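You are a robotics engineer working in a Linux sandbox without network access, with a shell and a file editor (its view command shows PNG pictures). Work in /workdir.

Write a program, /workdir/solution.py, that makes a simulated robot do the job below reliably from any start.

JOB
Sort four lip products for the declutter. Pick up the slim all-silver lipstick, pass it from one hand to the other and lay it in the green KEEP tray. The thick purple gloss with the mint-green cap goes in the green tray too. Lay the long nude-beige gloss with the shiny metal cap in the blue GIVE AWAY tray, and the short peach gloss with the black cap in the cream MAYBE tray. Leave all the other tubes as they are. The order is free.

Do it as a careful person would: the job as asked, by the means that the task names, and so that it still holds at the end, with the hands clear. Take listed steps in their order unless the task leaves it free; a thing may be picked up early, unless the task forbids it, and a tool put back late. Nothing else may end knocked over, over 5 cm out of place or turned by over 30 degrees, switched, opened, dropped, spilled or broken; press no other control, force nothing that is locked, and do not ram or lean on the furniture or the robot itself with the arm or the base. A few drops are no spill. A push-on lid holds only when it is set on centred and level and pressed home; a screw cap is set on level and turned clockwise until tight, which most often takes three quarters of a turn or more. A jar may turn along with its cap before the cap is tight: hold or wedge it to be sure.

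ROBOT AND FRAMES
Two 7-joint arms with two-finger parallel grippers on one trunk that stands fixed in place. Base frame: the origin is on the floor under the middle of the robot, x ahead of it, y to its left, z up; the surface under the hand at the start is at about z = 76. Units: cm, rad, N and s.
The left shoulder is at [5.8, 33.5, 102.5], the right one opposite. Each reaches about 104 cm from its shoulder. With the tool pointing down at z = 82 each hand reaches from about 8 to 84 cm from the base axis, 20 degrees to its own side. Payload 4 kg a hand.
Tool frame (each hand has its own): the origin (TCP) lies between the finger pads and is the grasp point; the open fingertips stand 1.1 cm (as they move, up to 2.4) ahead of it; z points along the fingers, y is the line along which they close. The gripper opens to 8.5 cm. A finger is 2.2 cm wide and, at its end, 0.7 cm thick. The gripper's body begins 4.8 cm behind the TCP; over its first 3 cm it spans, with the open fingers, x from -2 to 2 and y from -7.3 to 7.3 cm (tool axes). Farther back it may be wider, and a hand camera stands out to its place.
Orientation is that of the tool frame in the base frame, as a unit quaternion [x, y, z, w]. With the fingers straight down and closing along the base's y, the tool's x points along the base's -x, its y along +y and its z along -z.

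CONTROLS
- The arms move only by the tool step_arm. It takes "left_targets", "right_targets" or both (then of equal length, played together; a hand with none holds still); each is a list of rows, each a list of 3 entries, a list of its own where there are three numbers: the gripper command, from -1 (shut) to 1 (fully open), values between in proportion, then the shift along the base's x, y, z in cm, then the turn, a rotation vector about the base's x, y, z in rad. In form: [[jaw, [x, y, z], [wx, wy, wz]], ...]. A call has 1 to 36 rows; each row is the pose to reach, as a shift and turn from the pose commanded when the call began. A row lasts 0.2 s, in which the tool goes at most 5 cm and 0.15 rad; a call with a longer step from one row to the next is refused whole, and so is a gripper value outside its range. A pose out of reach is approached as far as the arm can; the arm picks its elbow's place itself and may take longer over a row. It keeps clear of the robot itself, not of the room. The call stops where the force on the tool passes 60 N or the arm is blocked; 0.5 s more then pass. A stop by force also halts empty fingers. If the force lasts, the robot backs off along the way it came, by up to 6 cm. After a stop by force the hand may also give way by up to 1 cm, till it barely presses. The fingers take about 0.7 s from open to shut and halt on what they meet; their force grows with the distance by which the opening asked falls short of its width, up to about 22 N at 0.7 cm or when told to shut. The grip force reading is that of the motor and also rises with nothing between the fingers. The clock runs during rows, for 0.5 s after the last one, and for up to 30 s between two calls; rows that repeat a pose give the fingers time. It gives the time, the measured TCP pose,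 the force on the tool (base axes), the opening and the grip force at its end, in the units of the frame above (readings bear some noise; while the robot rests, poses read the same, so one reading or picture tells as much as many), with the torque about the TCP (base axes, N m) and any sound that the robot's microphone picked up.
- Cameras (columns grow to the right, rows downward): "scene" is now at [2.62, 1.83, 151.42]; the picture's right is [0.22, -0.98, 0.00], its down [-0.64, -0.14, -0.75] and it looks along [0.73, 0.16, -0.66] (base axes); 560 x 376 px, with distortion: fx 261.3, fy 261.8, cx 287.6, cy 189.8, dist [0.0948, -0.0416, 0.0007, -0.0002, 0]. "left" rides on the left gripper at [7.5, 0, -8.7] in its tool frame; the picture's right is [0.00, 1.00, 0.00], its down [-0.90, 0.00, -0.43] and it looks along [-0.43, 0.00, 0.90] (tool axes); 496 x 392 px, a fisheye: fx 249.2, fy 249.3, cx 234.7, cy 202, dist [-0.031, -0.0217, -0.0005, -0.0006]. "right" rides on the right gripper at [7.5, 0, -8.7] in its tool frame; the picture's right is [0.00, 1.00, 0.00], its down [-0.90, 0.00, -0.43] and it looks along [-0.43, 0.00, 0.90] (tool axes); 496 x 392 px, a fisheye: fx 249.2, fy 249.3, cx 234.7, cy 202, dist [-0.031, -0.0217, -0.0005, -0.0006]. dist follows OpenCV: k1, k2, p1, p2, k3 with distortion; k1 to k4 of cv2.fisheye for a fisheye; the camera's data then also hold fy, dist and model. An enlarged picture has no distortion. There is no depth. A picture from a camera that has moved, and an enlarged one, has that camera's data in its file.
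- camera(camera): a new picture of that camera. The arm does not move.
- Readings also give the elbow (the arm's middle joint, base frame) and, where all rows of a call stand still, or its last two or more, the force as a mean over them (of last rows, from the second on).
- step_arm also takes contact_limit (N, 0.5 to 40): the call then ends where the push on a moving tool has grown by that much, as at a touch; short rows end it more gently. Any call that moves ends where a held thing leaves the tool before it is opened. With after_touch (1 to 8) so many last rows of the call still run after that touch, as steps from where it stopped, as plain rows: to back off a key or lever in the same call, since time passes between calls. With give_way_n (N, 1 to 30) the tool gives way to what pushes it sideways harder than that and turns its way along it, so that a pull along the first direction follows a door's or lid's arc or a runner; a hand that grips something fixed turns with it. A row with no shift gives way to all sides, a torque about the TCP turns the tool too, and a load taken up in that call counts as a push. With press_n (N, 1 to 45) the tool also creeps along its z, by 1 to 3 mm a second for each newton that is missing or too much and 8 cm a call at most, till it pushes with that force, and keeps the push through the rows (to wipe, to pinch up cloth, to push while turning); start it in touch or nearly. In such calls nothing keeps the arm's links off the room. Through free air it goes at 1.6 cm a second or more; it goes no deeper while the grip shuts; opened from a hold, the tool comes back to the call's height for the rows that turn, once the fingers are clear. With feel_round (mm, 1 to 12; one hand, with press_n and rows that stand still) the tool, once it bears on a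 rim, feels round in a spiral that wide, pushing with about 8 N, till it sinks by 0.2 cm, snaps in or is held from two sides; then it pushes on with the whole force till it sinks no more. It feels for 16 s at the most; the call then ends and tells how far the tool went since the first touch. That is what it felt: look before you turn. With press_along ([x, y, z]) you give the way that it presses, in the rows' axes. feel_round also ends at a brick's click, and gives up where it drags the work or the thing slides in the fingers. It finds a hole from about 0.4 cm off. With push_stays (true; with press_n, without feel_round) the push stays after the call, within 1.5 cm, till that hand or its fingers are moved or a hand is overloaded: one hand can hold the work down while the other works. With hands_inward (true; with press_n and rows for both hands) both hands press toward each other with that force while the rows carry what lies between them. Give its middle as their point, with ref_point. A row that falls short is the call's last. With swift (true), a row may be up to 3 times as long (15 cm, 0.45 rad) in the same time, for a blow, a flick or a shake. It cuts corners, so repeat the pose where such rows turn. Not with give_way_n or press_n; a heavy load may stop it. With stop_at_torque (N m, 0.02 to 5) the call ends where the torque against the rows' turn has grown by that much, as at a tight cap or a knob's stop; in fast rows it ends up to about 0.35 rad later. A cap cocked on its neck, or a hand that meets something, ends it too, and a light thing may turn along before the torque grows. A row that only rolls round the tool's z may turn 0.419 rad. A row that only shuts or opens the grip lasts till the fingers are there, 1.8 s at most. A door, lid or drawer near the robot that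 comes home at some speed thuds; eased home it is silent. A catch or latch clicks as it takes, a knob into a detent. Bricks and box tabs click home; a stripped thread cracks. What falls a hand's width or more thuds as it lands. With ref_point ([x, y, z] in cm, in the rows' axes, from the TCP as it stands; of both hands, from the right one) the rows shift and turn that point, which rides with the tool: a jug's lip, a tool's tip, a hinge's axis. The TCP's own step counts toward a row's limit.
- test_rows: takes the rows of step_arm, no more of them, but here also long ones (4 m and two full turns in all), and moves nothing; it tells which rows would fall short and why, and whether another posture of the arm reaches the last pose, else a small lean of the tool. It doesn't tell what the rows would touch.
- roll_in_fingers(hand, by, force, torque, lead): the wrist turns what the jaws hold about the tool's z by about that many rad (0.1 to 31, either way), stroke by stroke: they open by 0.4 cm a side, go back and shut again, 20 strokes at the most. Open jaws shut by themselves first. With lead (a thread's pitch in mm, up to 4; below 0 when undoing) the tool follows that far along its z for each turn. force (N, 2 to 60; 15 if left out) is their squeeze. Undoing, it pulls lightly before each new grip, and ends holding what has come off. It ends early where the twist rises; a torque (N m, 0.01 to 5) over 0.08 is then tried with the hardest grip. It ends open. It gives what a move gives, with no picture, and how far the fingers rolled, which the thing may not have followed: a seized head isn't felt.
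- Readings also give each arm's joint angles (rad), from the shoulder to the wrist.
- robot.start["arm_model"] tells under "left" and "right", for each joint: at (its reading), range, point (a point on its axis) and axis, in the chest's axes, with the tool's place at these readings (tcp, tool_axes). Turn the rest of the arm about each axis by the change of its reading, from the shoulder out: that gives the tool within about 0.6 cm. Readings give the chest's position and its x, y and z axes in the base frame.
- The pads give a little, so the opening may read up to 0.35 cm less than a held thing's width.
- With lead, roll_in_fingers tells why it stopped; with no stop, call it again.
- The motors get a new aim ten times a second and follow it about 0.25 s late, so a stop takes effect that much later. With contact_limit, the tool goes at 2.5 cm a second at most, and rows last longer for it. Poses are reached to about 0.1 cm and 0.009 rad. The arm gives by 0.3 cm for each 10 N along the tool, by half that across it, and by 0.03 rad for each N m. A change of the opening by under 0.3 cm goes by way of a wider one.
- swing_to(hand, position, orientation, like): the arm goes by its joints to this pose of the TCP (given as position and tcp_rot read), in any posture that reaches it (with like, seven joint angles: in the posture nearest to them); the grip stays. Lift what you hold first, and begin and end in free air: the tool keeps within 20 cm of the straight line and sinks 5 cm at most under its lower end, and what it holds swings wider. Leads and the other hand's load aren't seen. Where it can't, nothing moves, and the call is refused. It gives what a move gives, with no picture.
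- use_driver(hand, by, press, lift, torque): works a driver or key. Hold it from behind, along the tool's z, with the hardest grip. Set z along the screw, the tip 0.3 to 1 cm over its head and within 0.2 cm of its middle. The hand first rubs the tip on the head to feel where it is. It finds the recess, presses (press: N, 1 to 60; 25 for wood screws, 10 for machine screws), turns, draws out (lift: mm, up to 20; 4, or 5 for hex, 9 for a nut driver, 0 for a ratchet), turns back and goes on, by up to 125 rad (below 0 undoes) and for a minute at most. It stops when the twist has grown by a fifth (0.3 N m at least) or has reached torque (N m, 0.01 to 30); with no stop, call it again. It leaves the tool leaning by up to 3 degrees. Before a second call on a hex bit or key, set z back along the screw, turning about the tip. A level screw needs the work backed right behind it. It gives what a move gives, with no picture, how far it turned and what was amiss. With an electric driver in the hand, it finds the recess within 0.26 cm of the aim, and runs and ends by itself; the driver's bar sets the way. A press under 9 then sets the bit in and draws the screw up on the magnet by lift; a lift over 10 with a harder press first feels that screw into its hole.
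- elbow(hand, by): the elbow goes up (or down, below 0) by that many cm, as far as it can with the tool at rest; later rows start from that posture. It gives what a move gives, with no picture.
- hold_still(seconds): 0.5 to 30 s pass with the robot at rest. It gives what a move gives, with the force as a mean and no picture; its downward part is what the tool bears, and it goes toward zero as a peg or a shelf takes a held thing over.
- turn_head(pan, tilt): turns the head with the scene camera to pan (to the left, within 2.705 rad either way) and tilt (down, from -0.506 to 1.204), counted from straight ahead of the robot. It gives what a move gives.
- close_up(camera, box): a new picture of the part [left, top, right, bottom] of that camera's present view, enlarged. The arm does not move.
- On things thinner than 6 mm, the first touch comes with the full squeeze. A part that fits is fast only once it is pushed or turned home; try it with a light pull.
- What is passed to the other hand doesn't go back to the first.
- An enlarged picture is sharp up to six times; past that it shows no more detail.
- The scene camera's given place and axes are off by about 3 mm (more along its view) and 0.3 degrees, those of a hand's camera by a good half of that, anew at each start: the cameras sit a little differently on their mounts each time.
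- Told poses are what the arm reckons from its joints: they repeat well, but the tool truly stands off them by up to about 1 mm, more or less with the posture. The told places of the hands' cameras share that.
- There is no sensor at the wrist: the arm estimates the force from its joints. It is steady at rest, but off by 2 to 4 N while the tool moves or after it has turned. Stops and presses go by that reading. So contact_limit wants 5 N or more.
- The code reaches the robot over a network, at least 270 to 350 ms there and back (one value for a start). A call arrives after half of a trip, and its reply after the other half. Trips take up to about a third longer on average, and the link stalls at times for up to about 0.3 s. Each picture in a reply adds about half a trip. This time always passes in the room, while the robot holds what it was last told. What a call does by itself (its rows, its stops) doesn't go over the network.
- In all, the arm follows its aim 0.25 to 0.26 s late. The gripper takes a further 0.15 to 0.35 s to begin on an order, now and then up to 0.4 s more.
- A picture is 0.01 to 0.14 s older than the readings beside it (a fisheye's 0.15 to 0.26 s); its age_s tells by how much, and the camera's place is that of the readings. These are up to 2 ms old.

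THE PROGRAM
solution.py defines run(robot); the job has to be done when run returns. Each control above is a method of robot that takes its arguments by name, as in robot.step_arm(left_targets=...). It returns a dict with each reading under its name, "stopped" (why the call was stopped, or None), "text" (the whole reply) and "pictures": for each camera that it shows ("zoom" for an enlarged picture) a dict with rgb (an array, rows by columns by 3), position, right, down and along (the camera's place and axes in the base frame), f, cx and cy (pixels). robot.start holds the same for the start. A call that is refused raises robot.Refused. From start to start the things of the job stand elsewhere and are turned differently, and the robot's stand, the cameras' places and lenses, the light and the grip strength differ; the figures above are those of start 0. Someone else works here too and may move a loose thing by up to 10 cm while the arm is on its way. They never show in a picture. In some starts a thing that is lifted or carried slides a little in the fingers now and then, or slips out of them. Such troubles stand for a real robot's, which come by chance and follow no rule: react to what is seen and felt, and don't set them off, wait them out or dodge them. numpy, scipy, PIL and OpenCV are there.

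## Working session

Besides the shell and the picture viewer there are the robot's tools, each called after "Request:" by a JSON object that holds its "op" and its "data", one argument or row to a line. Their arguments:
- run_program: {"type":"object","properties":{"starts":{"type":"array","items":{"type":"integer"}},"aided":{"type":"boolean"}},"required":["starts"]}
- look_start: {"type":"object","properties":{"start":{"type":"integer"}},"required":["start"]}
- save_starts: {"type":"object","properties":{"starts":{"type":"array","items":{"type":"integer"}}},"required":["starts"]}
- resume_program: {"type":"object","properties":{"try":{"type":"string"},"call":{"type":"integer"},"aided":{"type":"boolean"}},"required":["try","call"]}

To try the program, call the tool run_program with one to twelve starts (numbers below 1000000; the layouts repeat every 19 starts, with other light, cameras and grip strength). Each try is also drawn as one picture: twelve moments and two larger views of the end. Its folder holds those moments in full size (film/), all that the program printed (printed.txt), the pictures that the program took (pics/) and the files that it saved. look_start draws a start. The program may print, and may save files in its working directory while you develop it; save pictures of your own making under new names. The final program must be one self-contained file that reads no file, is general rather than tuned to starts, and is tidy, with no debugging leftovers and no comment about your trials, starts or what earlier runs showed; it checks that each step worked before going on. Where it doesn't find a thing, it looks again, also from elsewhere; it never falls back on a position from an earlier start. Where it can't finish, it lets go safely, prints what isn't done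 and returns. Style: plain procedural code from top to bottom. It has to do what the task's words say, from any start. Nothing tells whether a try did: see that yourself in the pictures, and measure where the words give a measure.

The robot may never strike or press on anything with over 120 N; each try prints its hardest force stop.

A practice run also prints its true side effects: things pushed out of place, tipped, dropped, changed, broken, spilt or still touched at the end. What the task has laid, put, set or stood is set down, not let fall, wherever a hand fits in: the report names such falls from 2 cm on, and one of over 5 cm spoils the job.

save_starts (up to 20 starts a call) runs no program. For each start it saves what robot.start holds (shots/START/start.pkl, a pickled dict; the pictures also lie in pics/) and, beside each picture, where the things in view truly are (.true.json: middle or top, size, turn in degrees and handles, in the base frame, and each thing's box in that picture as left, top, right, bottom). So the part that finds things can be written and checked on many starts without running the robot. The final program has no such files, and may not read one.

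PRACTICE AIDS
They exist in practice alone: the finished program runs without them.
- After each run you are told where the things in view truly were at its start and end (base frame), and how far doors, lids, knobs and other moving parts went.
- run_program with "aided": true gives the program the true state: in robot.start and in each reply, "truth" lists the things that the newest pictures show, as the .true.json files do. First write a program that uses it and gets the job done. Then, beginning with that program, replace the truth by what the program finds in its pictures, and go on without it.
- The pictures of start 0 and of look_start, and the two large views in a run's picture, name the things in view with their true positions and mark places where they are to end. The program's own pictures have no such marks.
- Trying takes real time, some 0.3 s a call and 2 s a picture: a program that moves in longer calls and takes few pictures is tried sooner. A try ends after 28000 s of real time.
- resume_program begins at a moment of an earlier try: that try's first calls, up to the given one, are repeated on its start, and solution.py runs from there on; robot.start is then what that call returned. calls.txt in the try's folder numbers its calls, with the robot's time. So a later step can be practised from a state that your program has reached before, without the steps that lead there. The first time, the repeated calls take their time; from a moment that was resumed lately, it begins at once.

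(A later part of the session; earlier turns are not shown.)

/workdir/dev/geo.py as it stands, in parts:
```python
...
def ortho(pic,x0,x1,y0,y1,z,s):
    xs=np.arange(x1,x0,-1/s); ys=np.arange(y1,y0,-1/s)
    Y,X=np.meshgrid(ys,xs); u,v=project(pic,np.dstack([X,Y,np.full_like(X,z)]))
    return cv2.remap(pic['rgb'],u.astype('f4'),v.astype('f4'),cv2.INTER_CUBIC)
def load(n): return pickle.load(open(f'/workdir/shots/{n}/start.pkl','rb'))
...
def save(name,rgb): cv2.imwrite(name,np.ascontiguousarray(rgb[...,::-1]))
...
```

Request:
{"op": "run_program", "data": {
  "starts": [0,1,4,10,11,13,14,17,21,22,24,25],
  "aided": true
}}

```text
start 0: the program ran to its end; ended at 65 s after 43 calls; force stops 0; side effects: none; picture: runs/004_start0/film.png
truly, at the start (base frame, cm): slim cherry lipstick middle [62.0, 0.4, 76.6], turned -22.0 degrees; keep tray top [77.0, 17.4, 76.4], turned 83.0 degrees; orchid shimmer lip gloss middle [67.5, -12.1, 77.1], turned -14.0 degrees; nude lip gloss middle [52.9, -11.5, 76.7], turned -174.0 degrees; give away tray top [81.1, -20.9, 76.4], turned -115.0 degrees; peach mini lip gloss middle [59.0, 21.3, 76.7], turned -39.0 degrees; maybe tray top [82.2, -2.0, 76.4], turned 7.0 degrees; peach mini lip gloss wand middle [60.0, 22.5, 76.7], turned -39.0 degrees; nude lip gloss wand middle [53.1, -13.4, 76.7], turned -174.0 degrees; pink mini lip gloss wand middle [60.9, 21.3, 76.6], turned -39.0 degrees; pink mini lip gloss middle [60.1, 20.4, 76.6], turned -39.0 degrees; dusty rose lip gloss wand middle [63.0, 21.6, 76.7], turned -40.0 degrees; dusty rose lip gloss middle [61.9, 20.3, 76.7], turned -40.0 degrees; plum lip gloss wand middle [63.8, 20.1, 76.7], turned -40.0 degrees; plum lip gloss middle [62.7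, 18.9, 76.7], turned -40.0 degrees; slim lilac lip gloss wand middle [64.7, 19.2, 76.5], turned -41.0 degrees
truly, at the end (base frame, cm): slim cherry lipstick middle [62.0, 0.4, 76.6], turned -22.0 degrees; keep tray top [77.0, 17.4, 76.4], turned 83.0 degrees; orchid shimmer lip gloss middle [67.5, -12.1, 77.1], turned -14.0 degrees; nude lip gloss middle [52.9, -11.5, 76.7], turned -174.0 degrees; give away tray top [81.1, -20.9, 76.4], turned -115.0 degrees; peach mini lip gloss middle [59.0, 21.3, 76.7], turned -39.0 degrees; maybe tray top [82.2, -2.0, 76.4], turned 7.0 degrees; glass of water middle [50.0, -50.0, 80.6], turned -90.0 degrees; makeup brush middle [56.0, -39.0, 77.6], turned -10.0 degrees; swatch tile middle [58.0, 50.5, 76.3], turned -87.0 degrees; peach mini lip gloss wand middle [60.0, 22.5, 76.7], turned -39.0 degrees; digital scale tare button middle [57.0, -66.4, 77.9], slid to -0.0 (shut 0.0, open 0.2); pink mini lip gloss wand middle [60.9, 21.3, 76.6], turned -39.0 degrees; nude lip gloss wand middle [53.1, -13.4, 76.7], turned -174.0 degrees; pink mini lip gloss middle [60.1, 20.4, 76.6], turned -39.0 degrees; dusty rose lip gloss wand middle [63.0, 21.6, 76.7], turned -40.0 degrees
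truly, parts that move: digital scale tare button slides from 0 (shut) to 2 (open) mm: -0 at the start, -0 to -0 on the way, -0 at the end; spray button slides from 0 (shut) to 6 (open) mm: -0 at the start, -0 to -0 on the way, -0 at the end

start 1: the program ran to its end; ended at 64 s after 43 calls; force stops 0; side effects: none; picture: runs/004_start1/film.png
truly, at the start (base frame, cm): slim cherry lipstick middle [62.0, 0.4, 76.6], turned -22.0 degrees; keep tray top [84.7, 28.7, 76.4], turned 19.0 degrees; orchid shimmer lip gloss middle [67.5, -12.1, 77.1], turned -14.0 degrees; nude lip gloss middle [52.9, -11.5, 76.7], turned -174.0 degrees; give away tray top [83.9, -18.3, 76.4], turned 8.0 degrees; peach mini lip gloss middle [59.0, 21.3, 76.7], turned -39.0 degrees; maybe tray top [83.5, 7.9, 76.4], turned -16.0 degrees; nude lip gloss wand middle [53.1, -13.4, 76.7], turned -174.0 degrees; clear lip gloss wand middle [60.3, -12.1, 76.7], turned 176.0 degrees; pink mini lip gloss middle [60.1, 20.3, 76.6], turned -39.0 degrees; peach mini lip gloss wand middle [60.0, 22.5, 76.7], turned -39.0 degrees; pink mini lip gloss wand middle [60.9, 21.3, 76.6], turned -39.0 degrees; dusty rose lip gloss middle [61.9, 20.3, 76.7], turned -40.0 degrees; coral lip gloss middle [61.7, -13.2, 76.7], turned -4.0 degrees; plum lip gloss middle [62.7, 18.9, 76.7], turned -40.0 degrees; clear lip gloss middle [60.4, -10.2, 76.7], turned 176.0 degrees
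truly, at the end (base frame, cm): slim cherry lipstick middle [62.0, 0.4, 76.6], turned -22.0 degrees; keep tray top [84.7, 28.7, 76.4], turned 19.0 degrees; orchid shimmer lip gloss middle [67.5, -12.1, 77.1], turned -14.0 degrees; nude lip gloss middle [52.9, -11.5, 76.7], turned -174.0 degrees; give away tray top [83.9, -18.3, 76.4], turned 8.0 degrees; peach mini lip gloss middle [59.0, 21.3, 76.7], turned -39.0 degrees; maybe tray top [83.5, 7.9, 76.4], turned -16.0 degrees; glass of water middle [50.0, -50.0, 80.6], turned -90.0 degrees; makeup brush middle [56.0, -39.0, 77.6], turned -10.0 degrees; swatch tile middle [58.0, 50.5, 76.3], turned -87.0 degrees; peach mini lip gloss wand middle [60.0, 22.5, 76.7], turned -39.0 degrees; digital scale tare button middle [57.0, -66.4, 77.9], slid to -0.0 (shut 0.0, open 0.2); pink mini lip gloss wand middle [60.9, 21.3, 76.6], turned -39.0 degrees; nude lip gloss wand middle [53.1, -13.4, 76.7], turned -174.0 degrees; pink mini lip gloss middle [60.1, 20.3, 76.6], turned -39.0 degrees; dusty rose lip gloss wand middle [63.0, 21.6, 76.7], turned -40.0 degrees
truly, parts that move: spray button slides from 0 (shut) to 6 (open) mm: -0 at the start, -0 to -0 on the way, -0 at the end; digital scale tare button slides from 0 (shut) to 2 (open) mm: -0 at the start, -0 to -0 on the way, -0 at the end; pocket mirror lid turns from 0 (shut) to 125 (open) degrees: -0 at the start, -0 to -0 on the way, -0 at the end; lip palette lid turns from 0 (shut) to 125 (open) degrees: -0 at the start, -0 to -0 on the way, -0 at the end

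start 4: the program ran to its end; ended at 67 s after 43 calls; force stops 0; side effects: none; picture: runs/004_start4/film.png
truly, at the start (base frame, cm): slim cherry lipstick middle [62.0, 0.4, 76.6], turned -22.0 degrees; keep tray top [78.8, 31.1, 76.4], turned -123.0 degrees; orchid shimmer lip gloss middle [67.5, -12.1, 77.1], turned -14.0 degrees; nude lip gloss middle [52.9, -11.5, 76.7], turned -174.0 degrees; give away tray top [84.5, -24.1, 76.4], turned -1.0 degrees; peach mini lip gloss middle [59.0, 21.3, 76.7], turned -39.0 degrees; maybe tray top [81.2, -6.5, 76.4], turned -42.0 degrees; makeup brush middle [56.0, -39.0, 77.6], turned -10.0 degrees; pink mini lip gloss middle [60.1, 20.4, 76.6], turned -39.0 degrees; peach mini lip gloss wand middle [60.0, 22.5, 76.7], turned -39.0 degrees; nude lip gloss wand middle [53.1, -13.4, 76.7], turned -174.0 degrees; pink mini lip gloss wand middle [60.9, 21.3, 76.6], turned -39.0 degrees; dusty rose lip gloss middle [61.9, 20.3, 76.7], turned -40.0 degrees; plum lip gloss middle [62.7, 18.9, 76.7], turned -40.0 degrees; dusty rose lip gloss wand middle [63.0, 21.6, 76.7], turned -40.0 degrees; clear lip gloss wand middle [60.3, -12.1, 76.7], turned 176.0 degrees
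truly, at the end (base frame, cm): slim cherry lipstick middle [62.0, 0.4, 76.6], turned -22.0 degrees; keep tray top [78.8, 31.1, 76.4], turned -123.0 degrees; orchid shimmer lip gloss middle [67.5, -12.1, 77.1], turned -14.0 degrees; nude lip gloss middle [52.9, -11.5, 76.7], turned -174.0 degrees; give away tray top [84.5, -24.1, 76.4], turned -1.0 degrees; peach mini lip gloss middle [59.0, 21.3, 76.7], turned -39.0 degrees; maybe tray top [81.2, -6.5, 76.4], turned -42.0 degrees; glass of water middle [50.0, -50.0, 80.6], turned -90.0 degrees; makeup brush middle [56.0, -39.0, 77.6], turned -10.0 degrees; swatch tile middle [58.0, 50.5, 76.3], turned -87.0 degrees; peach mini lip gloss wand middle [60.0, 22.5, 76.7], turned -39.0 degrees; digital scale tare button middle [57.0, -66.4, 77.9], slid to -0.0 (shut 0.0, open 0.2); pink mini lip gloss wand middle [60.9, 21.3, 76.6], turned -39.0 degrees; nude lip gloss wand middle [53.1, -13.4, 76.7], turned -174.0 degrees; pink mini lip gloss middle [60.1, 20.4, 76.6], turned -39.0 degrees; dusty rose lip gloss wand middle [63.0, 21.6, 76.7], turned -40.0 degrees
truly, parts that move: spray button slides from 0 (shut) to 6 (open) mm: -0 at the start, -0 to -0 on the way, -0 at the end; digital scale tare button slides from 0 (shut) to 2 (open) mm: -0 at the start, -0 to -0 on the way, -0 at the end; pocket mirror lid turns from 0 (shut) to 125 (open) degrees: -0 at the start, -0 to -0 on the way, -0 at the end; lip palette lid turns from 0 (shut) to 125 (open) degrees: -0 at the start, -0 to -0 on the way, -0 at the end

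start 10: the program ran to its end; ended at 66 s after 43 calls; force stops 0; side effects: none; picture: runs/004_start10/film.png
truly, at the start (base frame, cm): slim cherry lipstick middle [67.0, -4.6, 76.6], turned -22.0 degrees; keep tray top [95.0, 20.7, 76.4], turned 94.0 degrees; orchid shimmer lip gloss middle [72.5, -17.1, 77.1], turned -14.0 degrees; nude lip gloss middle [57.9, -16.5, 76.7], turned -174.0 degrees; give away tray top [79.8, -30.6, 76.4], turned 176.0 degrees; peach mini lip gloss middle [64.0, 16.3, 76.7], turned -39.0 degrees; maybe tray top [84.3, 0.6, 76.4], turned 2.0 degrees; pink mini lip gloss middle [65.1, 15.3, 76.6], turned -39.0 degrees; peach mini lip gloss wand middle [65.0, 17.5, 76.7], turned -39.0 degrees; nude lip gloss wand middle [58.1, -18.4, 76.7], turned -174.0 degrees; dusty rose lip gloss middle [66.9, 15.3, 76.7], turned -40.0 degrees; pink mini lip gloss wand middle [65.9, 16.3, 76.6], turned -39.0 degrees; plum lip gloss middle [67.7, 13.8, 76.7], turned -40.0 degrees; pearl lip oil middle [68.6, 10.8, 76.9], turned -40.0 degrees; dusty rose lip gloss wand middle [68.0, 16.6, 76.7], turned -40.0 degrees; slim lilac lip gloss middle [69.1, 13.6, 76.5], turned -41.0 degrees
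truly, at the end (base frame, cm): slim cherry lipstick middle [67.0, -4.6, 76.6], turned -22.0 degrees; keep tray top [95.0, 20.7, 76.4], turned 94.0 degrees; orchid shimmer lip gloss middle [72.5, -17.1, 77.1], turned -14.0 degrees; nude lip gloss middle [57.9, -16.5, 76.7], turned -174.0 degrees; give away tray top [79.8, -30.6, 76.4], turned 176.0 degrees; peach mini lip gloss middle [64.0, 16.3, 76.7], turned -39.0 degrees; maybe tray top [84.3, 0.6, 76.4], turned 2.0 degrees; glass of water middle [55.0, -55.0, 80.6], turned -90.0 degrees; makeup brush middle [61.0, -44.0, 77.6], turned -10.0 degrees; swatch tile middle [63.0, 45.5, 76.3], turned -87.0 degrees; nude lip gloss wand middle [58.1, -18.4, 76.7], turned -174.0 degrees; clear lip gloss wand middle [65.3, -17.1, 76.7], turned 176.0 degrees; peach mini lip gloss wand middle [65.0, 17.5, 76.7], turned -39.0 degrees; coral lip gloss middle [66.7, -18.2, 76.7], turned -4.0 degrees; digital scale tare button middle [62.0, -71.4, 77.9], slid to -0.0 (shut 0.0, open 0.2); pink mini lip gloss wand middle [65.9, 16.3, 76.6], turned -39.0 degrees
truly, parts that move: spray button slides from 0 (shut) to 6 (open) mm: -0 at the start, -0 to -0 on the way, -0 at the end; digital scale tare button slides from 0 (shut) to 2 (open) mm: -0 at the start, -0 to -0 on the way, -0 at the end

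start 11: the program ran to its end; ended at 66 s after 43 calls; force stops 0; side effects: none; picture: runs/004_start11/film.png
truly, at the start (base frame, cm): slim cherry lipstick middle [67.0, -4.6, 76.6], turned -22.0 degrees; keep tray top [86.9, 17.5, 76.4], turned 118.0 degrees; orchid shimmer lip gloss middle [72.5, -17.1, 77.1], turned -14.0 degrees; nude lip gloss middle [57.9, -16.5, 76.7], turned -174.0 degrees; give away tray top [86.2, -28.5, 76.4], turned 101.0 degrees; peach mini lip gloss middle [64.0, 16.3, 76.7], turned -39.0 degrees; maybe tray top [93.8, -2.2, 76.4], turned 6.0 degrees; nude lip gloss wand middle [58.1, -18.4, 76.7], turned -174.0 degrees; pink mini lip gloss middle [65.1, 15.3, 76.6], turned -39.0 degrees; peach mini lip gloss wand middle [65.0, 17.5, 76.7], turned -39.0 degrees; pink mini lip gloss wand middle [65.9, 16.3, 76.6], turned -39.0 degrees; dusty rose lip gloss middle [66.9, 15.3, 76.7], turned -40.0 degrees; plum lip gloss middle [67.7, 13.8, 76.7], turned -40.0 degrees; dusty rose lip gloss wand middle [68.0, 16.6, 76.7], turned -40.0 degrees; clear lip gloss wand middle [65.3, -17.1, 76.7], turned 176.0 degrees; pearl lip oil middle [68.6, 10.8, 76.9], turned -40.0 degrees
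truly, at the end (base frame, cm): slim cherry lipstick middle [67.0, -4.6, 76.6], turned -22.0 degrees; keep tray top [86.9, 17.5, 76.4], turned 118.0 degrees; orchid shimmer lip gloss middle [72.5, -17.1, 77.1], turned -14.0 degrees; nude lip gloss middle [57.9, -16.5, 76.7], turned -174.0 degrees; give away tray top [86.2, -28.5, 76.4], turned 101.0 degrees; peach mini lip gloss middle [64.0, 16.3, 76.7], turned -39.0 degrees; maybe tray top [93.8, -2.2, 76.4], turned 6.0 degrees; glass of water middle [55.0, -55.0, 80.6], turned -90.0 degrees; makeup brush middle [61.0, -44.0, 77.6], turned -10.0 degrees; swatch tile middle [63.0, 45.5, 76.3], turned -87.0 degrees; nude lip gloss wand middle [58.1, -18.4, 76.7], turned -174.0 degrees; clear lip gloss wand middle [65.3, -17.1, 76.7], turned 176.0 degrees; peach mini lip gloss wand middle [65.0, 17.5, 76.7], turned -39.0 degrees; coral lip gloss middle [66.7, -18.2, 76.7], turned -4.0 degrees; digital scale tare button middle [62.0, -71.4, 77.9], slid to -0.0 (shut 0.0, open 0.2); pink mini lip gloss wand middle [65.9, 16.3, 76.6], turned -39.0 degrees
truly, parts that move: spray button slides from 0 (shut) to 6 (open) mm: -0 at the start, -0 to -0 on the way, -0 at the end; digital scale tare button slides from 0 (shut) to 2 (open) mm: -0 at the start, -0 to -0 on the way, -0 at the end; pocket mirror lid turns from 0 (shut) to 125 (open) degrees: -0 at the start, -0 to -0 on the way, -0 at the end

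start 13: the program ran to its end; ended at 67 s after 43 calls; force stops 0; side effects: none; picture: runs/004_start13/film.png
truly, at the start (base frame, cm): slim cherry lipstick middle [67.0, -9.6, 76.6], turned -22.0 degrees; keep tray top [92.4, 19.5, 76.4], turned 73.0 degrees; orchid shimmer lip gloss middle [72.5, -22.1, 77.1], turned -14.0 degrees; nude lip gloss middle [57.9, -21.5, 76.7], turned -174.0 degrees; give away tray top [83.0, -24.7, 76.4], turned 87.0 degrees; peach mini lip gloss middle [64.0, 11.3, 76.7], turned -39.0 degrees; maybe tray top [92.7, -3.5, 76.4], turned -159.0 degrees; peach mini lip gloss wand middle [65.0, 12.5, 76.7], turned -39.0 degrees; pink mini lip gloss middle [65.1, 10.3, 76.6], turned -39.0 degrees; pink mini lip gloss wand middle [65.9, 11.3, 76.6], turned -39.0 degrees; dusty rose lip gloss middle [66.9, 10.3, 76.7], turned -40.0 degrees; plum lip gloss middle [67.7, 8.8, 76.7], turned -40.0 degrees; dusty rose lip gloss wand middle [68.0, 11.6, 76.7], turned -40.0 degrees; plum lip gloss wand middle [68.8, 10.1, 76.7], turned -40.0 degrees; slim lilac lip gloss middle [69.1, 8.6, 76.5], turned -41.0 degrees; pearl lip oil middle [68.6, 5.8, 76.9], turned -40.0 degrees
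truly, at the end (base frame, cm): slim cherry lipstick middle [67.0, -9.6, 76.6], turned -22.0 degrees; keep tray top [92.4, 19.5, 76.4], turned 73.0 degrees; orchid shimmer lip gloss middle [72.5, -22.1, 77.1], turned -14.0 degrees; nude lip gloss middle [57.9, -21.5, 76.7], turned -174.0 degrees; give away tray top [83.0, -24.7, 76.4], turned 87.0 degrees; peach mini lip gloss middle [64.0, 11.3, 76.7], turned -39.0 degrees; maybe tray top [92.7, -3.5, 76.4], turned -159.0 degrees; glass of water middle [55.0, -60.0, 80.6], turned -90.0 degrees; swatch tile middle [63.0, 40.5, 76.3], turned -87.0 degrees; makeup brush middle [61.0, -49.0, 77.6], turned -10.0 degrees; nude lip gloss wand middle [58.1, -23.4, 76.7], turned -174.0 degrees; clear lip gloss wand middle [65.3, -22.1, 76.7], turned 176.0 degrees; coral lip gloss middle [66.7, -23.2, 76.7], turned -4.0 degrees; cotton pad middle [65.3, 63.6, 76.3], its own corners [[62.1, 69.0, 76.3], [60.4, 60.8, 76.3], [68.5, 58.2, 76.3], [70.2, 66.6, 76.3]], 100% lying open; clear lip gloss middle [65.4, -20.2, 76.7], turned 176.0 degrees; coral lip gloss wand middle [66.9, -21.4, 76.7], turned -4.0 degrees
truly, parts that move: dispenser dish slides from 0 (shut) to 8 (open) mm: -0 at the start, -0 to -0 on the way, -0 at the end; spray button slides from 0 (shut) to 6 (open) mm: -0 at the start, -0 to -0 on the way, -0 at the end; lip palette lid turns from 0 (shut) to 125 (open) degrees: -0 at the start, -0 to -0 on the way, -0 at the end

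start 14: the program ran to its end; ended at 66 s after 43 calls; force stops 0; side effects: none; picture: runs/004_start14/film.png
truly, at the start (base frame, cm): slim cherry lipstick middle [62.0, -4.6, 76.6], turned -22.0 degrees; keep tray top [85.7, 21.6, 76.4], turned 166.0 degrees; orchid shimmer lip gloss middle [67.5, -17.1, 77.1], turned -14.0 degrees; nude lip gloss middle [52.9, -16.5, 76.7], turned -174.0 degrees; give away tray top [81.7, -21.6, 76.4], turned 148.0 degrees; peach mini lip gloss middle [59.0, 16.3, 76.7], turned -39.0 degrees; maybe tray top [86.2, 0.0, 76.4], turned -91.0 degrees; nude lip gloss wand middle [53.1, -18.4, 76.7], turned -174.0 degrees; clear lip gloss wand middle [60.3, -17.1, 76.7], turned 176.0 degrees; coral lip gloss middle [61.7, -18.2, 76.7], turned -4.0 degrees; clear lip gloss middle [60.4, -15.2, 76.7], turned 176.0 degrees; coral lip gloss wand middle [61.9, -16.4, 76.7], turned -4.0 degrees; peach mini lip gloss wand middle [60.0, 17.5, 76.7], turned -39.0 degrees; pink mini lip gloss middle [60.1, 15.3, 76.6], turned -39.0 degrees; pink mini lip gloss wand middle [60.9, 16.3, 76.6], turned -39.0 degrees; dusty rose lip gloss middle [61.9, 15.3, 76.7], turned -40.0 degrees
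truly, at the end (base frame, cm): slim cherry lipstick middle [62.0, -4.6, 76.6], turned -22.0 degrees; keep tray top [85.7, 21.6, 76.4], turned 166.0 degrees; orchid shimmer lip gloss middle [67.5, -17.1, 77.1], turned -14.0 degrees; nude lip gloss middle [52.9, -16.5, 76.7], turned -174.0 degrees; give away tray top [81.7, -21.6, 76.4], turned 148.0 degrees; peach mini lip gloss middle [59.0, 16.3, 76.7], turned -39.0 degrees; maybe tray top [86.2, 0.0, 76.4], turned -91.0 degrees; glass of water middle [50.0, -55.0, 80.6], turned -90.0 degrees; makeup brush middle [56.0, -44.0, 77.6], turned -10.0 degrees; swatch tile middle [58.0, 45.5, 76.3], turned -87.0 degrees; nude lip gloss wand middle [53.1, -18.4, 76.7], turned -174.0 degrees; clear lip gloss wand middle [60.3, -17.1, 76.7], turned 176.0 degrees; peach mini lip gloss wand middle [60.0, 17.5, 76.7], turned -39.0 degrees; coral lip gloss middle [61.7, -18.2, 76.7], turned -4.0 degrees; pink mini lip gloss wand middle [60.9, 16.3, 76.6], turned -39.0 degrees; digital scale tare button middle [57.0, -71.4, 77.9], slid to -0.0 (shut 0.0, open 0.2)
truly, parts that move: spray button slides from 0 (shut) to 6 (open) mm: -0 at the start, -0 to -0 on the way, -0 at the end; digital scale tare button slides from 0 (shut) to 2 (open) mm: -0 at the start, -0 to -0 on the way, -0 at the end

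start 17: the program ran to its end; ended at 70 s after 43 calls; force stops 0; side effects: none; picture: runs/004_start17/film.png
truly, at the start (base frame, cm): slim cherry lipstick middle [62.0, -4.6, 76.6], turned -22.0 degrees; keep tray top [84.7, 26.3, 76.4], turned -174.0 degrees; orchid shimmer lip gloss middle [67.5, -17.1, 77.1], turned -14.0 degrees; nude lip gloss middle [52.9, -16.5, 76.7], turned -174.0 degrees; give away tray top [84.5, -25.9, 76.4], turned 77.0 degrees; peach mini lip gloss middle [59.0, 16.3, 76.7], turned -39.0 degrees; maybe tray top [84.9, -4.8, 76.4], turned 168.0 degrees; nude lip gloss wand middle [53.1, -18.4, 76.7], turned -174.0 degrees; clear lip gloss wand middle [60.3, -17.1, 76.7], turned 176.0 degrees; clear lip gloss middle [60.4, -15.2, 76.7], turned 176.0 degrees; coral lip gloss middle [61.7, -18.2, 76.7], turned -4.0 degrees; coral lip gloss wand middle [61.9, -16.4, 76.7], turned -4.0 degrees; orchid shimmer lip gloss wand middle [67.9, -15.7, 77.1], turned -14.0 degrees; pink mini lip gloss middle [60.1, 15.3, 76.6], turned -39.0 degrees; peach mini lip gloss wand middle [60.0, 17.5, 76.7], turned -39.0 degrees; dusty rose lip gloss middle [61.9, 15.3, 76.7], turned -40.0 degrees
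truly, at the end (base frame, cm): slim cherry lipstick middle [62.0, -4.6, 76.6], turned -22.0 degrees; keep tray top [84.7, 26.3, 76.4], turned -174.0 degrees; orchid shimmer lip gloss middle [67.5, -17.1, 77.1], turned -14.0 degrees; nude lip gloss middle [52.9, -16.5, 76.7], turned -174.0 degrees; give away tray top [84.5, -25.9, 76.4], turned 77.0 degrees; peach mini lip gloss middle [59.0, 16.3, 76.7], turned -39.0 degrees; maybe tray top [84.9, -4.8, 76.4], turned 168.0 degrees; glass of water middle [50.0, -55.0, 80.6], turned -90.0 degrees; makeup brush middle [56.0, -44.0, 77.6], turned -10.0 degrees; swatch tile middle [58.0, 45.5, 76.3], turned -87.0 degrees; nude lip gloss wand middle [53.1, -18.4, 76.7], turned -174.0 degrees; clear lip gloss wand middle [60.3, -17.1, 76.7], turned 176.0 degrees; peach mini lip gloss wand middle [60.0, 17.5, 76.7], turned -39.0 degrees; coral lip gloss middle [61.7, -18.2, 76.7], turned -4.0 degrees; pink mini lip gloss wand middle [60.9, 16.3, 76.6], turned -39.0 degrees; spray button middle [80.0, -44.0, 89.2], slid to -0.0 (shut 0.0, open 0.6)
truly, parts that move: spray button slides from 0 (shut) to 6 (open) mm: -0 at the start, -0 to -0 on the way, -0 at the end; pocket mirror lid turns from 0 (shut) to 125 (open) degrees: -0 at the start, -0 to -0 on the way, -0 at the end; lip palette lid turns from 0 (shut) to 125 (open) degrees: -0 at the start, -0 to -0 on the way, -0 at the end

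start 21: the program ran to its end; ended at 53 s after 43 calls; force stops 0; side effects: none; picture: runs/004_start21/film.png
truly, at the start (base frame, cm): slim cherry lipstick middle [62.0, -9.6, 76.6], turned -22.0 degrees; keep tray top [76.9, 22.4, 76.4], turned 176.0 degrees; orchid shimmer lip gloss middle [67.5, -22.1, 77.1], turned -14.0 degrees; nude lip gloss middle [52.9, -21.5, 76.7], turned -174.0 degrees; give away tray top [84.0, -31.0, 76.4], turned 20.0 degrees; peach mini lip gloss middle [59.0, 11.3, 76.7], turned -39.0 degrees; maybe tray top [77.0, -4.8, 76.4], turned 83.0 degrees; nude lip gloss wand middle [53.1, -23.4, 76.7], turned -174.0 degrees; peach mini lip gloss wand middle [60.0, 12.5, 76.7], turned -39.0 degrees; pink mini lip gloss middle [60.1, 10.3, 76.6], turned -39.0 degrees; pink mini lip gloss wand middle [60.9, 11.3, 76.6], turned -39.0 degrees; dusty rose lip gloss middle [61.9, 10.3, 76.7], turned -40.0 degrees; dusty rose lip gloss wand middle [63.0, 11.6, 76.7], turned -40.0 degrees; clear lip gloss wand middle [60.3, -22.1, 76.7], turned 176.0 degrees; plum lip gloss middle [62.7, 8.9, 76.7], turned -40.0 degrees; plum lip gloss wand middle [63.8, 10.1, 76.7], turned -40.0 degrees
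truly, at the end (base frame, cm): slim cherry lipstick middle [62.0, -9.6, 76.6], turned -22.0 degrees; keep tray top [76.9, 22.4, 76.4], turned 176.0 degrees; orchid shimmer lip gloss middle [67.5, -22.1, 77.1], turned -14.0 degrees; nude lip gloss middle [52.9, -21.5, 76.7], turned -174.0 degrees; give away tray top [84.0, -31.0, 76.4], turned 20.0 degrees; peach mini lip gloss middle [59.0, 11.3, 76.7], turned -39.0 degrees; maybe tray top [77.0, -4.8, 76.4], turned 83.0 degrees; nude lip gloss wand middle [53.1, -23.4, 76.7], turned -174.0 degrees; makeup brush middle [56.0, -49.0, 77.6], turned -10.0 degrees; clear lip gloss wand middle [60.3, -22.1, 76.7], turned 176.0 degrees; coral lip gloss middle [61.7, -23.2, 76.7], turned -4.0 degrees; swatch tile middle [58.0, 40.5, 76.3], turned -87.0 degrees; clear lip gloss middle [60.4, -20.2, 76.7], turned 176.0 degrees; glass of water middle [50.0, -60.0, 80.6], turned -90.0 degrees; coral lip gloss wand middle [61.9, -21.4, 76.7], turned -4.0 degrees; orchid shimmer lip gloss wand middle [67.9, -20.7, 77.1], turned -14.0 degrees
truly, parts that move: spray button slides from 0 (shut) to 6 (open) mm: -0 at the start, -0 to -0 on the way, -0 at the end; lip palette lid turns from 0 (shut) to 125 (open) degrees: -0 at the start, -0 to -0 on the way, -0 at the end

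start 22: the program crashed; ended at 7 s after 2 calls; force stops 0; side effects: none; picture: runs/004_start22/film.png
truly, at the start (base frame, cm): slim cherry lipstick middle [62.0, -9.6, 76.6], turned -22.0 degrees; keep tray top [79.5, 25.4, 76.4], turned 174.0 degrees; orchid shimmer lip gloss middle [67.5, -22.1, 77.1], turned -14.0 degrees; nude lip gloss middle [52.9, -21.5, 76.7], turned -174.0 degrees; give away tray top [84.9, -32.1, 76.4], turned -157.0 degrees; peach mini lip gloss middle [59.0, 11.3, 76.7], turned -39.0 degrees; maybe tray top [83.4, -1.6, 76.4], turned 3.0 degrees; peach mini lip gloss wand middle [60.0, 12.5, 76.7], turned -39.0 degrees; pink mini lip gloss middle [60.1, 10.3, 76.6], turned -39.0 degrees; pink mini lip gloss wand middle [60.9, 11.3, 76.6], turned -39.0 degrees; dusty rose lip gloss middle [61.9, 10.3, 76.7], turned -40.0 degrees; dusty rose lip gloss wand middle [63.0, 11.6, 76.7], turned -40.0 degrees; plum lip gloss middle [62.7, 8.9, 76.7], turned -40.0 degrees; plum lip gloss wand middle [63.8, 10.1, 76.7], turned -40.0 degrees; slim lilac lip gloss middle [64.1, 8.6, 76.5], turned -41.0 degrees; pearl lip oil middle [63.6, 5.8, 76.9], turned -40.0 degrees
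truly, at the end (base frame, cm): slim cherry lipstick middle [62.0, -9.6, 76.6], turned -22.0 degrees; keep tray top [79.5, 25.4, 76.4], turned 174.0 degrees; orchid shimmer lip gloss middle [67.5, -22.1, 77.1], turned -14.0 degrees; nude lip gloss middle [52.9, -21.5, 76.7], turned -174.0 degrees; give away tray top [84.9, -32.1, 76.4], turned -157.0 degrees; peach mini lip gloss middle [59.0, 11.3, 76.7], turned -39.0 degrees; maybe tray top [83.4, -1.6, 76.4], turned 3.0 degrees; nude lip gloss wand middle [53.1, -23.4, 76.7], turned -174.0 degrees; swatch tile middle [58.0, 40.5, 76.3], turned -87.0 degrees; clear lip gloss wand middle [60.3, -22.1, 76.7], turned 176.0 degrees; clear lip gloss middle [60.4, -20.2, 76.7], turned 176.0 degrees; coral lip gloss middle [61.7, -23.2, 76.7], turned -4.0 degrees; coral lip gloss wand middle [61.9, -21.4, 76.7], turned -4.0 degrees; orchid shimmer lip gloss wand middle [67.9, -20.7, 77.1], turned -14.0 degrees; makeup brush middle [56.0, -49.0, 77.6], turned -10.0 degrees; cotton pad middle [60.3, 63.6, 76.3], its own corners [[57.1, 69.0, 76.3], [55.4, 60.8, 76.3], [63.5, 58.2, 76.3], [65.2, 66.6, 76.3]], 100% lying open
truly, parts that move: dispenser dish slides from 0 (shut) to 8 (open) mm: -0 at the start, -0 to -0 on the way, -0 at the end
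Traceback (most recent call last):
  File "solution.py", line 41, in run
    move('left',[50,38,100],tool(-90)); r=move('left',[42,42,100],tool(0))
                                          ~~~~^^^^^^^^^^^^^^^^^^^^^^^^^^^^
  File "solution.py", line 33, in move
    S['r']=r=robot.step_arm(**{hand+'_targets':rows},**k); note(r)
                                                           ~~~~^^^
  File "solution.py", line 25, in note
    if t['name'] in T and k in T[t['name']] and np.linalg.norm(np.subtract(t[k],T[t['name']][k]))>.3: print('MOVED',T[t['name']][k],t['name'],t[k],t['yaw'],S['r']['time'],S['r']['left_position'],S['r']['right_position'])
                                                                                                                                                   ~^^^^^^^
KeyError: 'yaw'

start 24: the program ran to its end; ended at 70 s after 43 calls; force stops 0; side effects: none; picture: runs/004_start24/film.png
truly, at the start (base frame, cm): slim cherry lipstick middle [62.0, -4.6, 76.6], turned -22.0 degrees; keep tray top [76.1, 20.7, 76.4], turned -92.0 degrees; orchid shimmer lip gloss middle [67.5, -17.1, 77.1], turned -14.0 degrees; nude lip gloss middle [52.9, -16.5, 76.7], turned -174.0 degrees; give away tray top [85.2, -19.5, 76.4], turned 92.0 degrees; peach mini lip gloss middle [59.0, 16.3, 76.7], turned -39.0 degrees; maybe tray top [86.2, 0.0, 76.4], turned -91.0 degrees; nude lip gloss wand middle [53.1, -18.4, 76.7], turned -174.0 degrees; clear lip gloss wand middle [60.3, -17.1, 76.7], turned 176.0 degrees; clear lip gloss middle [60.4, -15.2, 76.7], turned 176.0 degrees; coral lip gloss middle [61.7, -18.2, 76.7], turned -4.0 degrees; coral lip gloss wand middle [61.9, -16.4, 76.7], turned -4.0 degrees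; orchid shimmer lip gloss wand middle [67.9, -15.7, 77.1], turned -14.0 degrees; peach mini lip gloss wand middle [60.0, 17.5, 76.7], turned -39.0 degrees; pink mini lip gloss middle [60.1, 15.3, 76.6], turned -39.0 degrees; pink mini lip gloss wand middle [60.9, 16.3, 76.6], turned -39.0 degrees
truly, at the end (base frame, cm): slim cherry lipstick middle [62.0, -4.6, 76.6], turned -22.0 degrees; keep tray top [76.1, 20.7, 76.4], turned -92.0 degrees; orchid shimmer lip gloss middle [67.5, -17.1, 77.1], turned -14.0 degrees; nude lip gloss middle [52.9, -16.5, 76.7], turned -174.0 degrees; give away tray top [85.2, -19.5, 76.4], turned 92.0 degrees; peach mini lip gloss middle [59.0, 16.3, 76.7], turned -39.0 degrees; maybe tray top [86.2, 0.0, 76.4], turned -91.0 degrees; glass of water middle [50.0, -55.0, 80.6], turned -90.0 degrees; makeup brush middle [56.0, -44.0, 77.6], turned -10.0 degrees; swatch tile middle [58.0, 45.5, 76.3], turned -87.0 degrees; nude lip gloss wand middle [53.1, -18.4, 76.7], turned -174.0 degrees; clear lip gloss wand middle [60.3, -17.1, 76.7], turned 176.0 degrees; peach mini lip gloss wand middle [60.0, 17.5, 76.7], turned -39.0 degrees; coral lip gloss middle [61.7, -18.2, 76.7], turned -4.0 degrees; pink mini lip gloss wand middle [60.9, 16.3, 76.6], turned -39.0 degrees; spray button middle [80.0, -44.0, 89.2], slid to -0.0 (shut 0.0, open 0.6)
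truly, parts that move: spray button slides from 0 (shut) to 6 (open) mm: -0 at the start, -0 to -0 on the way, -0 at the end; pocket mirror lid turns from 0 (shut) to 125 (open) degrees: -0 at the start, -0 to -0 on the way, -0 at the end

start 25: the program ran to its end; ended at 67 s after 43 calls; force stops 0; side effects: none; picture: runs/004_start25/film.png
truly, at the start (base frame, cm): slim cherry lipstick middle [62.0, -4.6, 76.6], turned -22.0 degrees; keep tray top [85.0, 26.3, 76.4], turned -177.0 degrees; orchid shimmer lip gloss middle [67.5, -17.1, 77.1], turned -14.0 degrees; nude lip gloss middle [52.9, -16.5, 76.7], turned -174.0 degrees; give away tray top [76.1, -30.5, 76.4], turned 168.0 degrees; peach mini lip gloss middle [59.0, 16.3, 76.7], turned -39.0 degrees; maybe tray top [82.5, 1.3, 76.4], turned -163.0 degrees; pink mini lip gloss middle [60.1, 15.3, 76.6], turned -39.0 degrees; peach mini lip gloss wand middle [60.0, 17.5, 76.7], turned -39.0 degrees; dusty rose lip gloss middle [61.9, 15.3, 76.7], turned -40.0 degrees; pink mini lip gloss wand middle [60.9, 16.3, 76.6], turned -39.0 degrees; plum lip gloss middle [62.7, 13.9, 76.7], turned -40.0 degrees; pearl lip oil middle [63.6, 10.8, 76.9], turned -40.0 degrees; dusty rose lip gloss wand middle [63.0, 16.6, 76.7], turned -40.0 degrees; slim lilac lip gloss middle [64.1, 13.6, 76.5], turned -41.0 degrees; plum lip gloss wand middle [63.8, 15.1, 76.7], turned -40.0 degrees
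truly, at the end (base frame, cm): slim cherry lipstick middle [62.0, -4.6, 76.6], turned -22.0 degrees; keep tray top [85.0, 26.3, 76.4], turned -177.0 degrees; orchid shimmer lip gloss middle [67.5, -17.1, 77.1], turned -14.0 degrees; nude lip gloss middle [52.9, -16.5, 76.7], turned -174.0 degrees; give away tray top [76.1, -30.5, 76.4], turned 168.0 degrees; peach mini lip gloss middle [59.0, 16.3, 76.7], turned -39.0 degrees; maybe tray top [82.5, 1.3, 76.4], turned -163.0 degrees; glass of water middle [50.0, -55.0, 80.6], turned -90.0 degrees; makeup brush middle [56.0, -44.0, 77.6], turned -10.0 degrees; swatch tile middle [58.0, 45.5, 76.3], turned -87.0 degrees; nude lip gloss wand middle [53.1, -18.4, 76.7], turned -174.0 degrees; clear lip gloss wand middle [60.3, -17.1, 76.7], turned 176.0 degrees; peach mini lip gloss wand middle [60.0, 17.5, 76.7], turned -39.0 degrees; coral lip gloss middle [61.7, -18.2, 76.7], turned -4.0 degrees; pink mini lip gloss wand middle [60.9, 16.3, 76.6], turned -39.0 degrees; digital scale tare button middle [57.0, -71.4, 77.9], slid to -0.0 (shut 0.0, open 0.2)
truly, parts that move: spray button slides from 0 (shut) to 6 (open) mm: -0 at the start, -0 to -0 on the way, -0 at the end; lip palette lid turns from 0 (shut) to 125 (open) degrees: -0 at the start, -0 to -0 on the way, -0 at the end; digital scale tare button slides from 0 (shut) to 2 (open) mm: -0 at the start, -0 to -0 on the way, -0 at the end
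```

```bash
cd /workdir; grep -h MOVED runs/004*/printed.txt | head; cd dev; cat > v1.py <<'E'
from geo import *
import glob
D={int(d.split('start')[1].split('/')[0]):pickle.load(open(d,'rb')) for d in sorted(glob.glob('../runs/004_*/data.pkl'))}
def mosaic(pics,x0,x1,y0,y1,z,s):
    out=0
    for p in pics:
        im=ortho(p,x0,x1,y0,y1,z,s); m=ortho(dict(p,rgb=p['rgb']*0+255),x0,x1,y0,y1,z,s)
        m=cv2.erode(m,np.ones((5,5)))==255
        out=np.where(m,im,out).astype('u1')
    return out
if __name__=='__main__':
    print([t for t in D[0][-1][2].values() if 'tray' in t['name']])
    ims=[mosaic([d[1] for d in D[n] if d[0] in('scene','survey')],38,108,-48,48,76.7,6) for n in (0,4,13,14,17,21)]
    save('../v/a.png',np.vstack([np.hstack(ims[:3]),np.hstack(ims[3:])]))
E
python3 v1.py
```

```text
    if t['name'] in T and k in T[t['name']] and np.linalg.norm(np.subtract(t[k],T[t['name']][k]))>.3: print('MOVED',T[t['name']][k],t['name'],t[k],t['yaw'],S['r']['time'],S['r']['left_position'],S['r']['right_position'])
[{'name': 'keep tray', 'top': [77.0, 17.4, 76.4], 'size': [15.6, 10.0], 'yaw': 83.0}, {'name': 'give away tray', 'top': [81.1, -20.9, 76.4], 'size': [15.6, 10.0], 'yaw': -115.0}, {'name': 'maybe tray', 'top': [82.2, -2.0, 76.4], 'size': [15.6, 10.0], 'yaw': 7.0}, {'name': 'give away tray', 'centre': [81.1, -20.9, 77.4], 'size': [17.0, 11.5, 2.8], 'yaw': -115.0, 'tilt': 0, 'foot_top_z': [76.0, 78.8]}, {'name': 'maybe tray', 'centre': [82.2, -2.0, 77.4], 'size': [17.0, 11.5, 2.8], 'yaw': 7.0, 'tilt': 0, 'foot_top_z': [76.0, 78.8]}, {'name': 'keep tray', 'centre': [77.0, 17.4, 77.4], 'size': [17.0, 11.5, 2.8], 'yaw': 83.0, 'tilt': 0, 'foot_top_z': [76.0, 78.8]}]
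```

View /workdir/v/a.png

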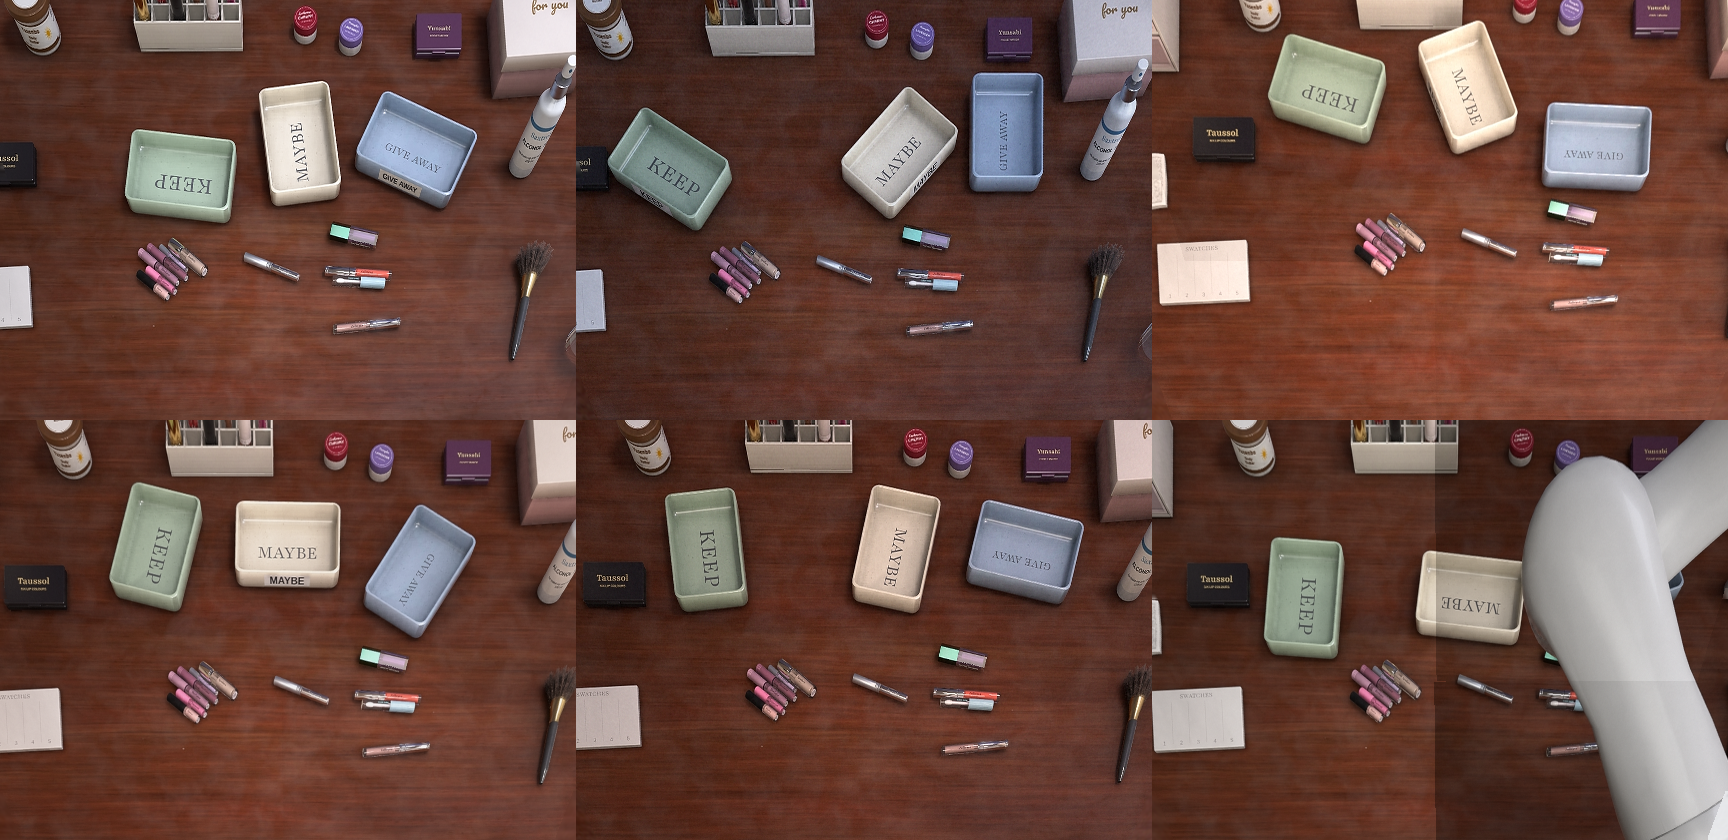

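```bash
cd /workdir/dev; python3 -c "
from v1 import *
for tag,p,T,r in D[21][:1]+D[21][5::3]: print(tag,r['time'],r['right_position'],r['right_joint angles'],r['right_elbow'],r['left_position'],r['stopped'])
for n in range(19):
    s=load(n); print(n,s['left_joint angles'],s['right_joint angles'],s['left_tcp_rot'],s['right_tcp_rot'])
"; head -5 ../runs/004_start21/calls.txt; cat ../runs/004_start21/pics/000_right.json
```

```text
scene 10.4 [50.48, -37.16, 98.92] [0.616, 1.234, 2.096, 1.606, -1.173, 2.047, -3.061] [39.39, -11.2, 115.91] [42.0, 41.99, 99.92] None
nude lip gloss high 15.8 [50.42, -36.98, 98.73] [0.616, 1.234, 2.091, 1.613, -1.175, 2.049, -3.06] [39.4, -11.09, 115.89] [42.0, 41.99, 99.92] None
orchid shimmer lip gloss high 19.2 [50.44, -36.77, 98.31] [0.623, 1.241, 2.087, 1.621, -1.178, 2.044, -3.061] [39.29, -10.88, 115.6] [42.0, 41.99, 99.92] None
slim cherry lipstick high 22.9 [50.43, -36.69, 98.13] [0.627, 1.243, 2.089, 1.632, -1.183, 2.039, -3.065] [39.3, -10.69, 115.51] [42.0, 41.99, 99.92] None
give away tray 26.7 [50.37, -36.63, 97.92] [0.623, 1.255, 2.1, 1.642, -1.194, 2.053, -3.058] [39.5, -10.8, 114.98] [42.0, 41.99, 99.92] None
slim cherry lipstick zoom 35.2 [50.29, -36.73, 97.91] [0.621, 1.255, 2.1, 1.646, -1.192, 2.051, -3.063] [39.5, -10.81, 115.1] [62.9, -7.25, 82.42] None
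peach mini lip gloss zoom 42.3 [50.29, -36.73, 97.91] [0.621, 1.253, 2.1, 1.646, -1.192, 2.051, -3.063] [39.5, -10.81, 115.1] [59.84, 12.33, 82.45] None
0 [-0.407, 0.71, -0.948, 1.386, 0.576, 1.335, 2.585] [-0.257, 0.571, -0.866, 1.525, 0.449, 1.251, 2.466] [0.0, 1.0, 0.0, 0.0] [0.002, 1.0, 0.001, 0.001]
1 [-0.138, 0.396, -0.574, 1.4, 0.215, 1.408, 2.71] [-0.407, 0.559, -1.1, 1.422, 0.497, 1.456, 2.457] [0.002, 1.0, 0.0, 0.0] [0.0, 1.0, 0.0, 0.001]
2 [0.12, 0.635, -0.565, 1.332, 0.34, 1.269, 2.445] [-0.459, 0.564, -1.147, 1.445, 0.51, 1.457, 2.452] [0.001, 1.0, 0.0, 0.0] [0.003, 1.0, 0.002, 0.0]
3 [-0.386, 0.686, -1.208, 1.464, 0.641, 1.429, 2.307] [-0.374, 0.763, -1.014, 1.337, 0.639, 1.381, 2.517] [0.0, 1.0, 0.0, 0.0] [0.001, 1.0, 0.001, 0.001]
4 [-0.255, 0.443, -0.698, 1.559, 0.295, 1.248, 2.651] [-0.496, 0.618, -1.0, 1.463, 0.524, 1.346, 2.606] [0.0, 1.0, 0.0, 0.0] [0.0, 1.0, 0.0, 0.0]
5 [-0.131, 0.599, -0.843, 1.375, 0.445, 1.361, 2.428] [-0.274, 0.565, -0.955, 1.417, 0.461, 1.393, 2.456] [0.001, 1.0, 0.0, 0.0] [0.0, 1.0, 0.0, 0.0]
6 [-0.161, 0.45, -0.682, 1.37, 0.281, 1.419, 2.621] [-0.253, 0.335, -0.916, 1.511, 0.267, 1.424, 2.468] [-0.002, 1.0, 0.0, 0.0] [0.0, 1.0, 0.001, 0.001]
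7 [-0.058, 0.387, -0.459, 1.398, 0.171, 1.395, 2.738] [-0.25, 0.543, -0.866, 1.464, 0.417, 1.328, 2.496] [0.0, 1.0, 0.0, 0.0] [0.0, 1.0, 0.0, 0.0]
8 [-0.482, 0.672, -1.316, 1.454, 0.649, 1.504, 2.325] [-0.499, 0.578, -1.229, 1.422, 0.541, 1.511, 2.436] [0.0, 1.0, 0.0, 0.0] [0.001, 1.0, 0.0, 0.001]
9 [-0.021, 0.562, -0.63, 1.405, 0.333, 1.285, 2.508] [-0.244, 0.55, -0.841, 1.508, 0.419, 1.272, 2.494] [-0.001, 1.0, 0.0, -0.001] [0.0, 1.0, 0.0, 0.0]
10 [-0.023, 0.541, -0.628, 1.375, 0.318, 1.328, 2.527] [-0.686, 0.689, -1.438, 1.611, 0.688, 1.454, 2.332] [0.0, 1.0, 0.001, 0.0] [0.001, 1.0, 0.0, 0.001]
11 [-0.133, 0.501, -0.726, 1.361, 0.33, 1.4, 2.555] [-0.421, 0.483, -0.99, 1.464, 0.405, 1.408, 2.562] [0.0, 1.0, 0.0, 0.0] [0.0, 1.0, 0.0, 0.001]
12 [-0.183, 0.571, -0.866, 1.391, 0.433, 1.375, 2.456] [-0.518, 0.63, -1.269, 1.497, 0.602, 1.454, 2.379] [0.0, 1.0, 0.0, 0.0] [-0.001, 1.0, 0.0, 0.0]
13 [-0.059, 0.572, -0.681, 1.438, 0.365, 1.258, 2.489] [-0.73, 0.602, -1.44, 1.52, 0.597, 1.538, 2.436] [0.001, 1.0, -0.001, 0.0] [0.001, 1.0, 0.0, 0.0]
14 [-0.475, 0.578, -1.194, 1.435, 0.536, 1.485, 2.436] [-0.326, 0.48, -0.86, 1.499, 0.368, 1.332, 2.576] [0.0, 1.0, -0.001, 0.001] [0.0, 1.0, 0.0, 0.0]
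15 [0.038, 0.592, -0.611, 1.37, 0.34, 1.283, 2.478] [-0.424, 0.52, -1.087, 1.389, 0.457, 1.497, 2.503] [0.0, 1.0, 0.0, 0.0] [0.002, 1.0, 0.001, 0.001]
16 [-0.162, 0.539, -0.831, 1.33, 0.393, 1.438, 2.496] [-0.414, 0.48, -0.972, 1.477, 0.4, 1.395, 2.566] [0.0, 1.0, 0.0, 0.0] [0.001, 1.0, -0.001, 0.0]
17 [0.126, 0.346, -0.527, 1.412, 0.173, 1.429, 2.489] [-0.253, 0.565, -0.972, 1.342, 0.461, 1.466, 2.45] [0.0, 1.0, 0.0, 0.0] [0.001, 1.0, 0.0, 0.001]
18 [0.257, 0.384, -0.421, 1.384, 0.155, 1.408, 2.468] [0.529, 0.492, 0.913, 1.553, -0.401, 1.293, -2.705] [0.0, 1.0, 0.0, 0.0] [0.0, 1.0, 0.0, 0.001]
1 3.3 s step_arm
2 6.7 s step_arm
3 9.4 s step_arm
4 10.4 s step_arm
5 11.9 s turn_head
{"position": [44.73, -34.77, 105.27], "right": [-0.001, 1.0, -0.0012], "down": [0.9018, 0.0014, 0.4322], "along": [0.4322, -0.0006, -0.9018], "f": 249.2, "cx": 234.7, "cy": 202.0, "fy": 249.3, "dist": [-0.031, -0.0217, -0.0005, -0.0006], "model": "fisheye", "age_s": 0.204}
```

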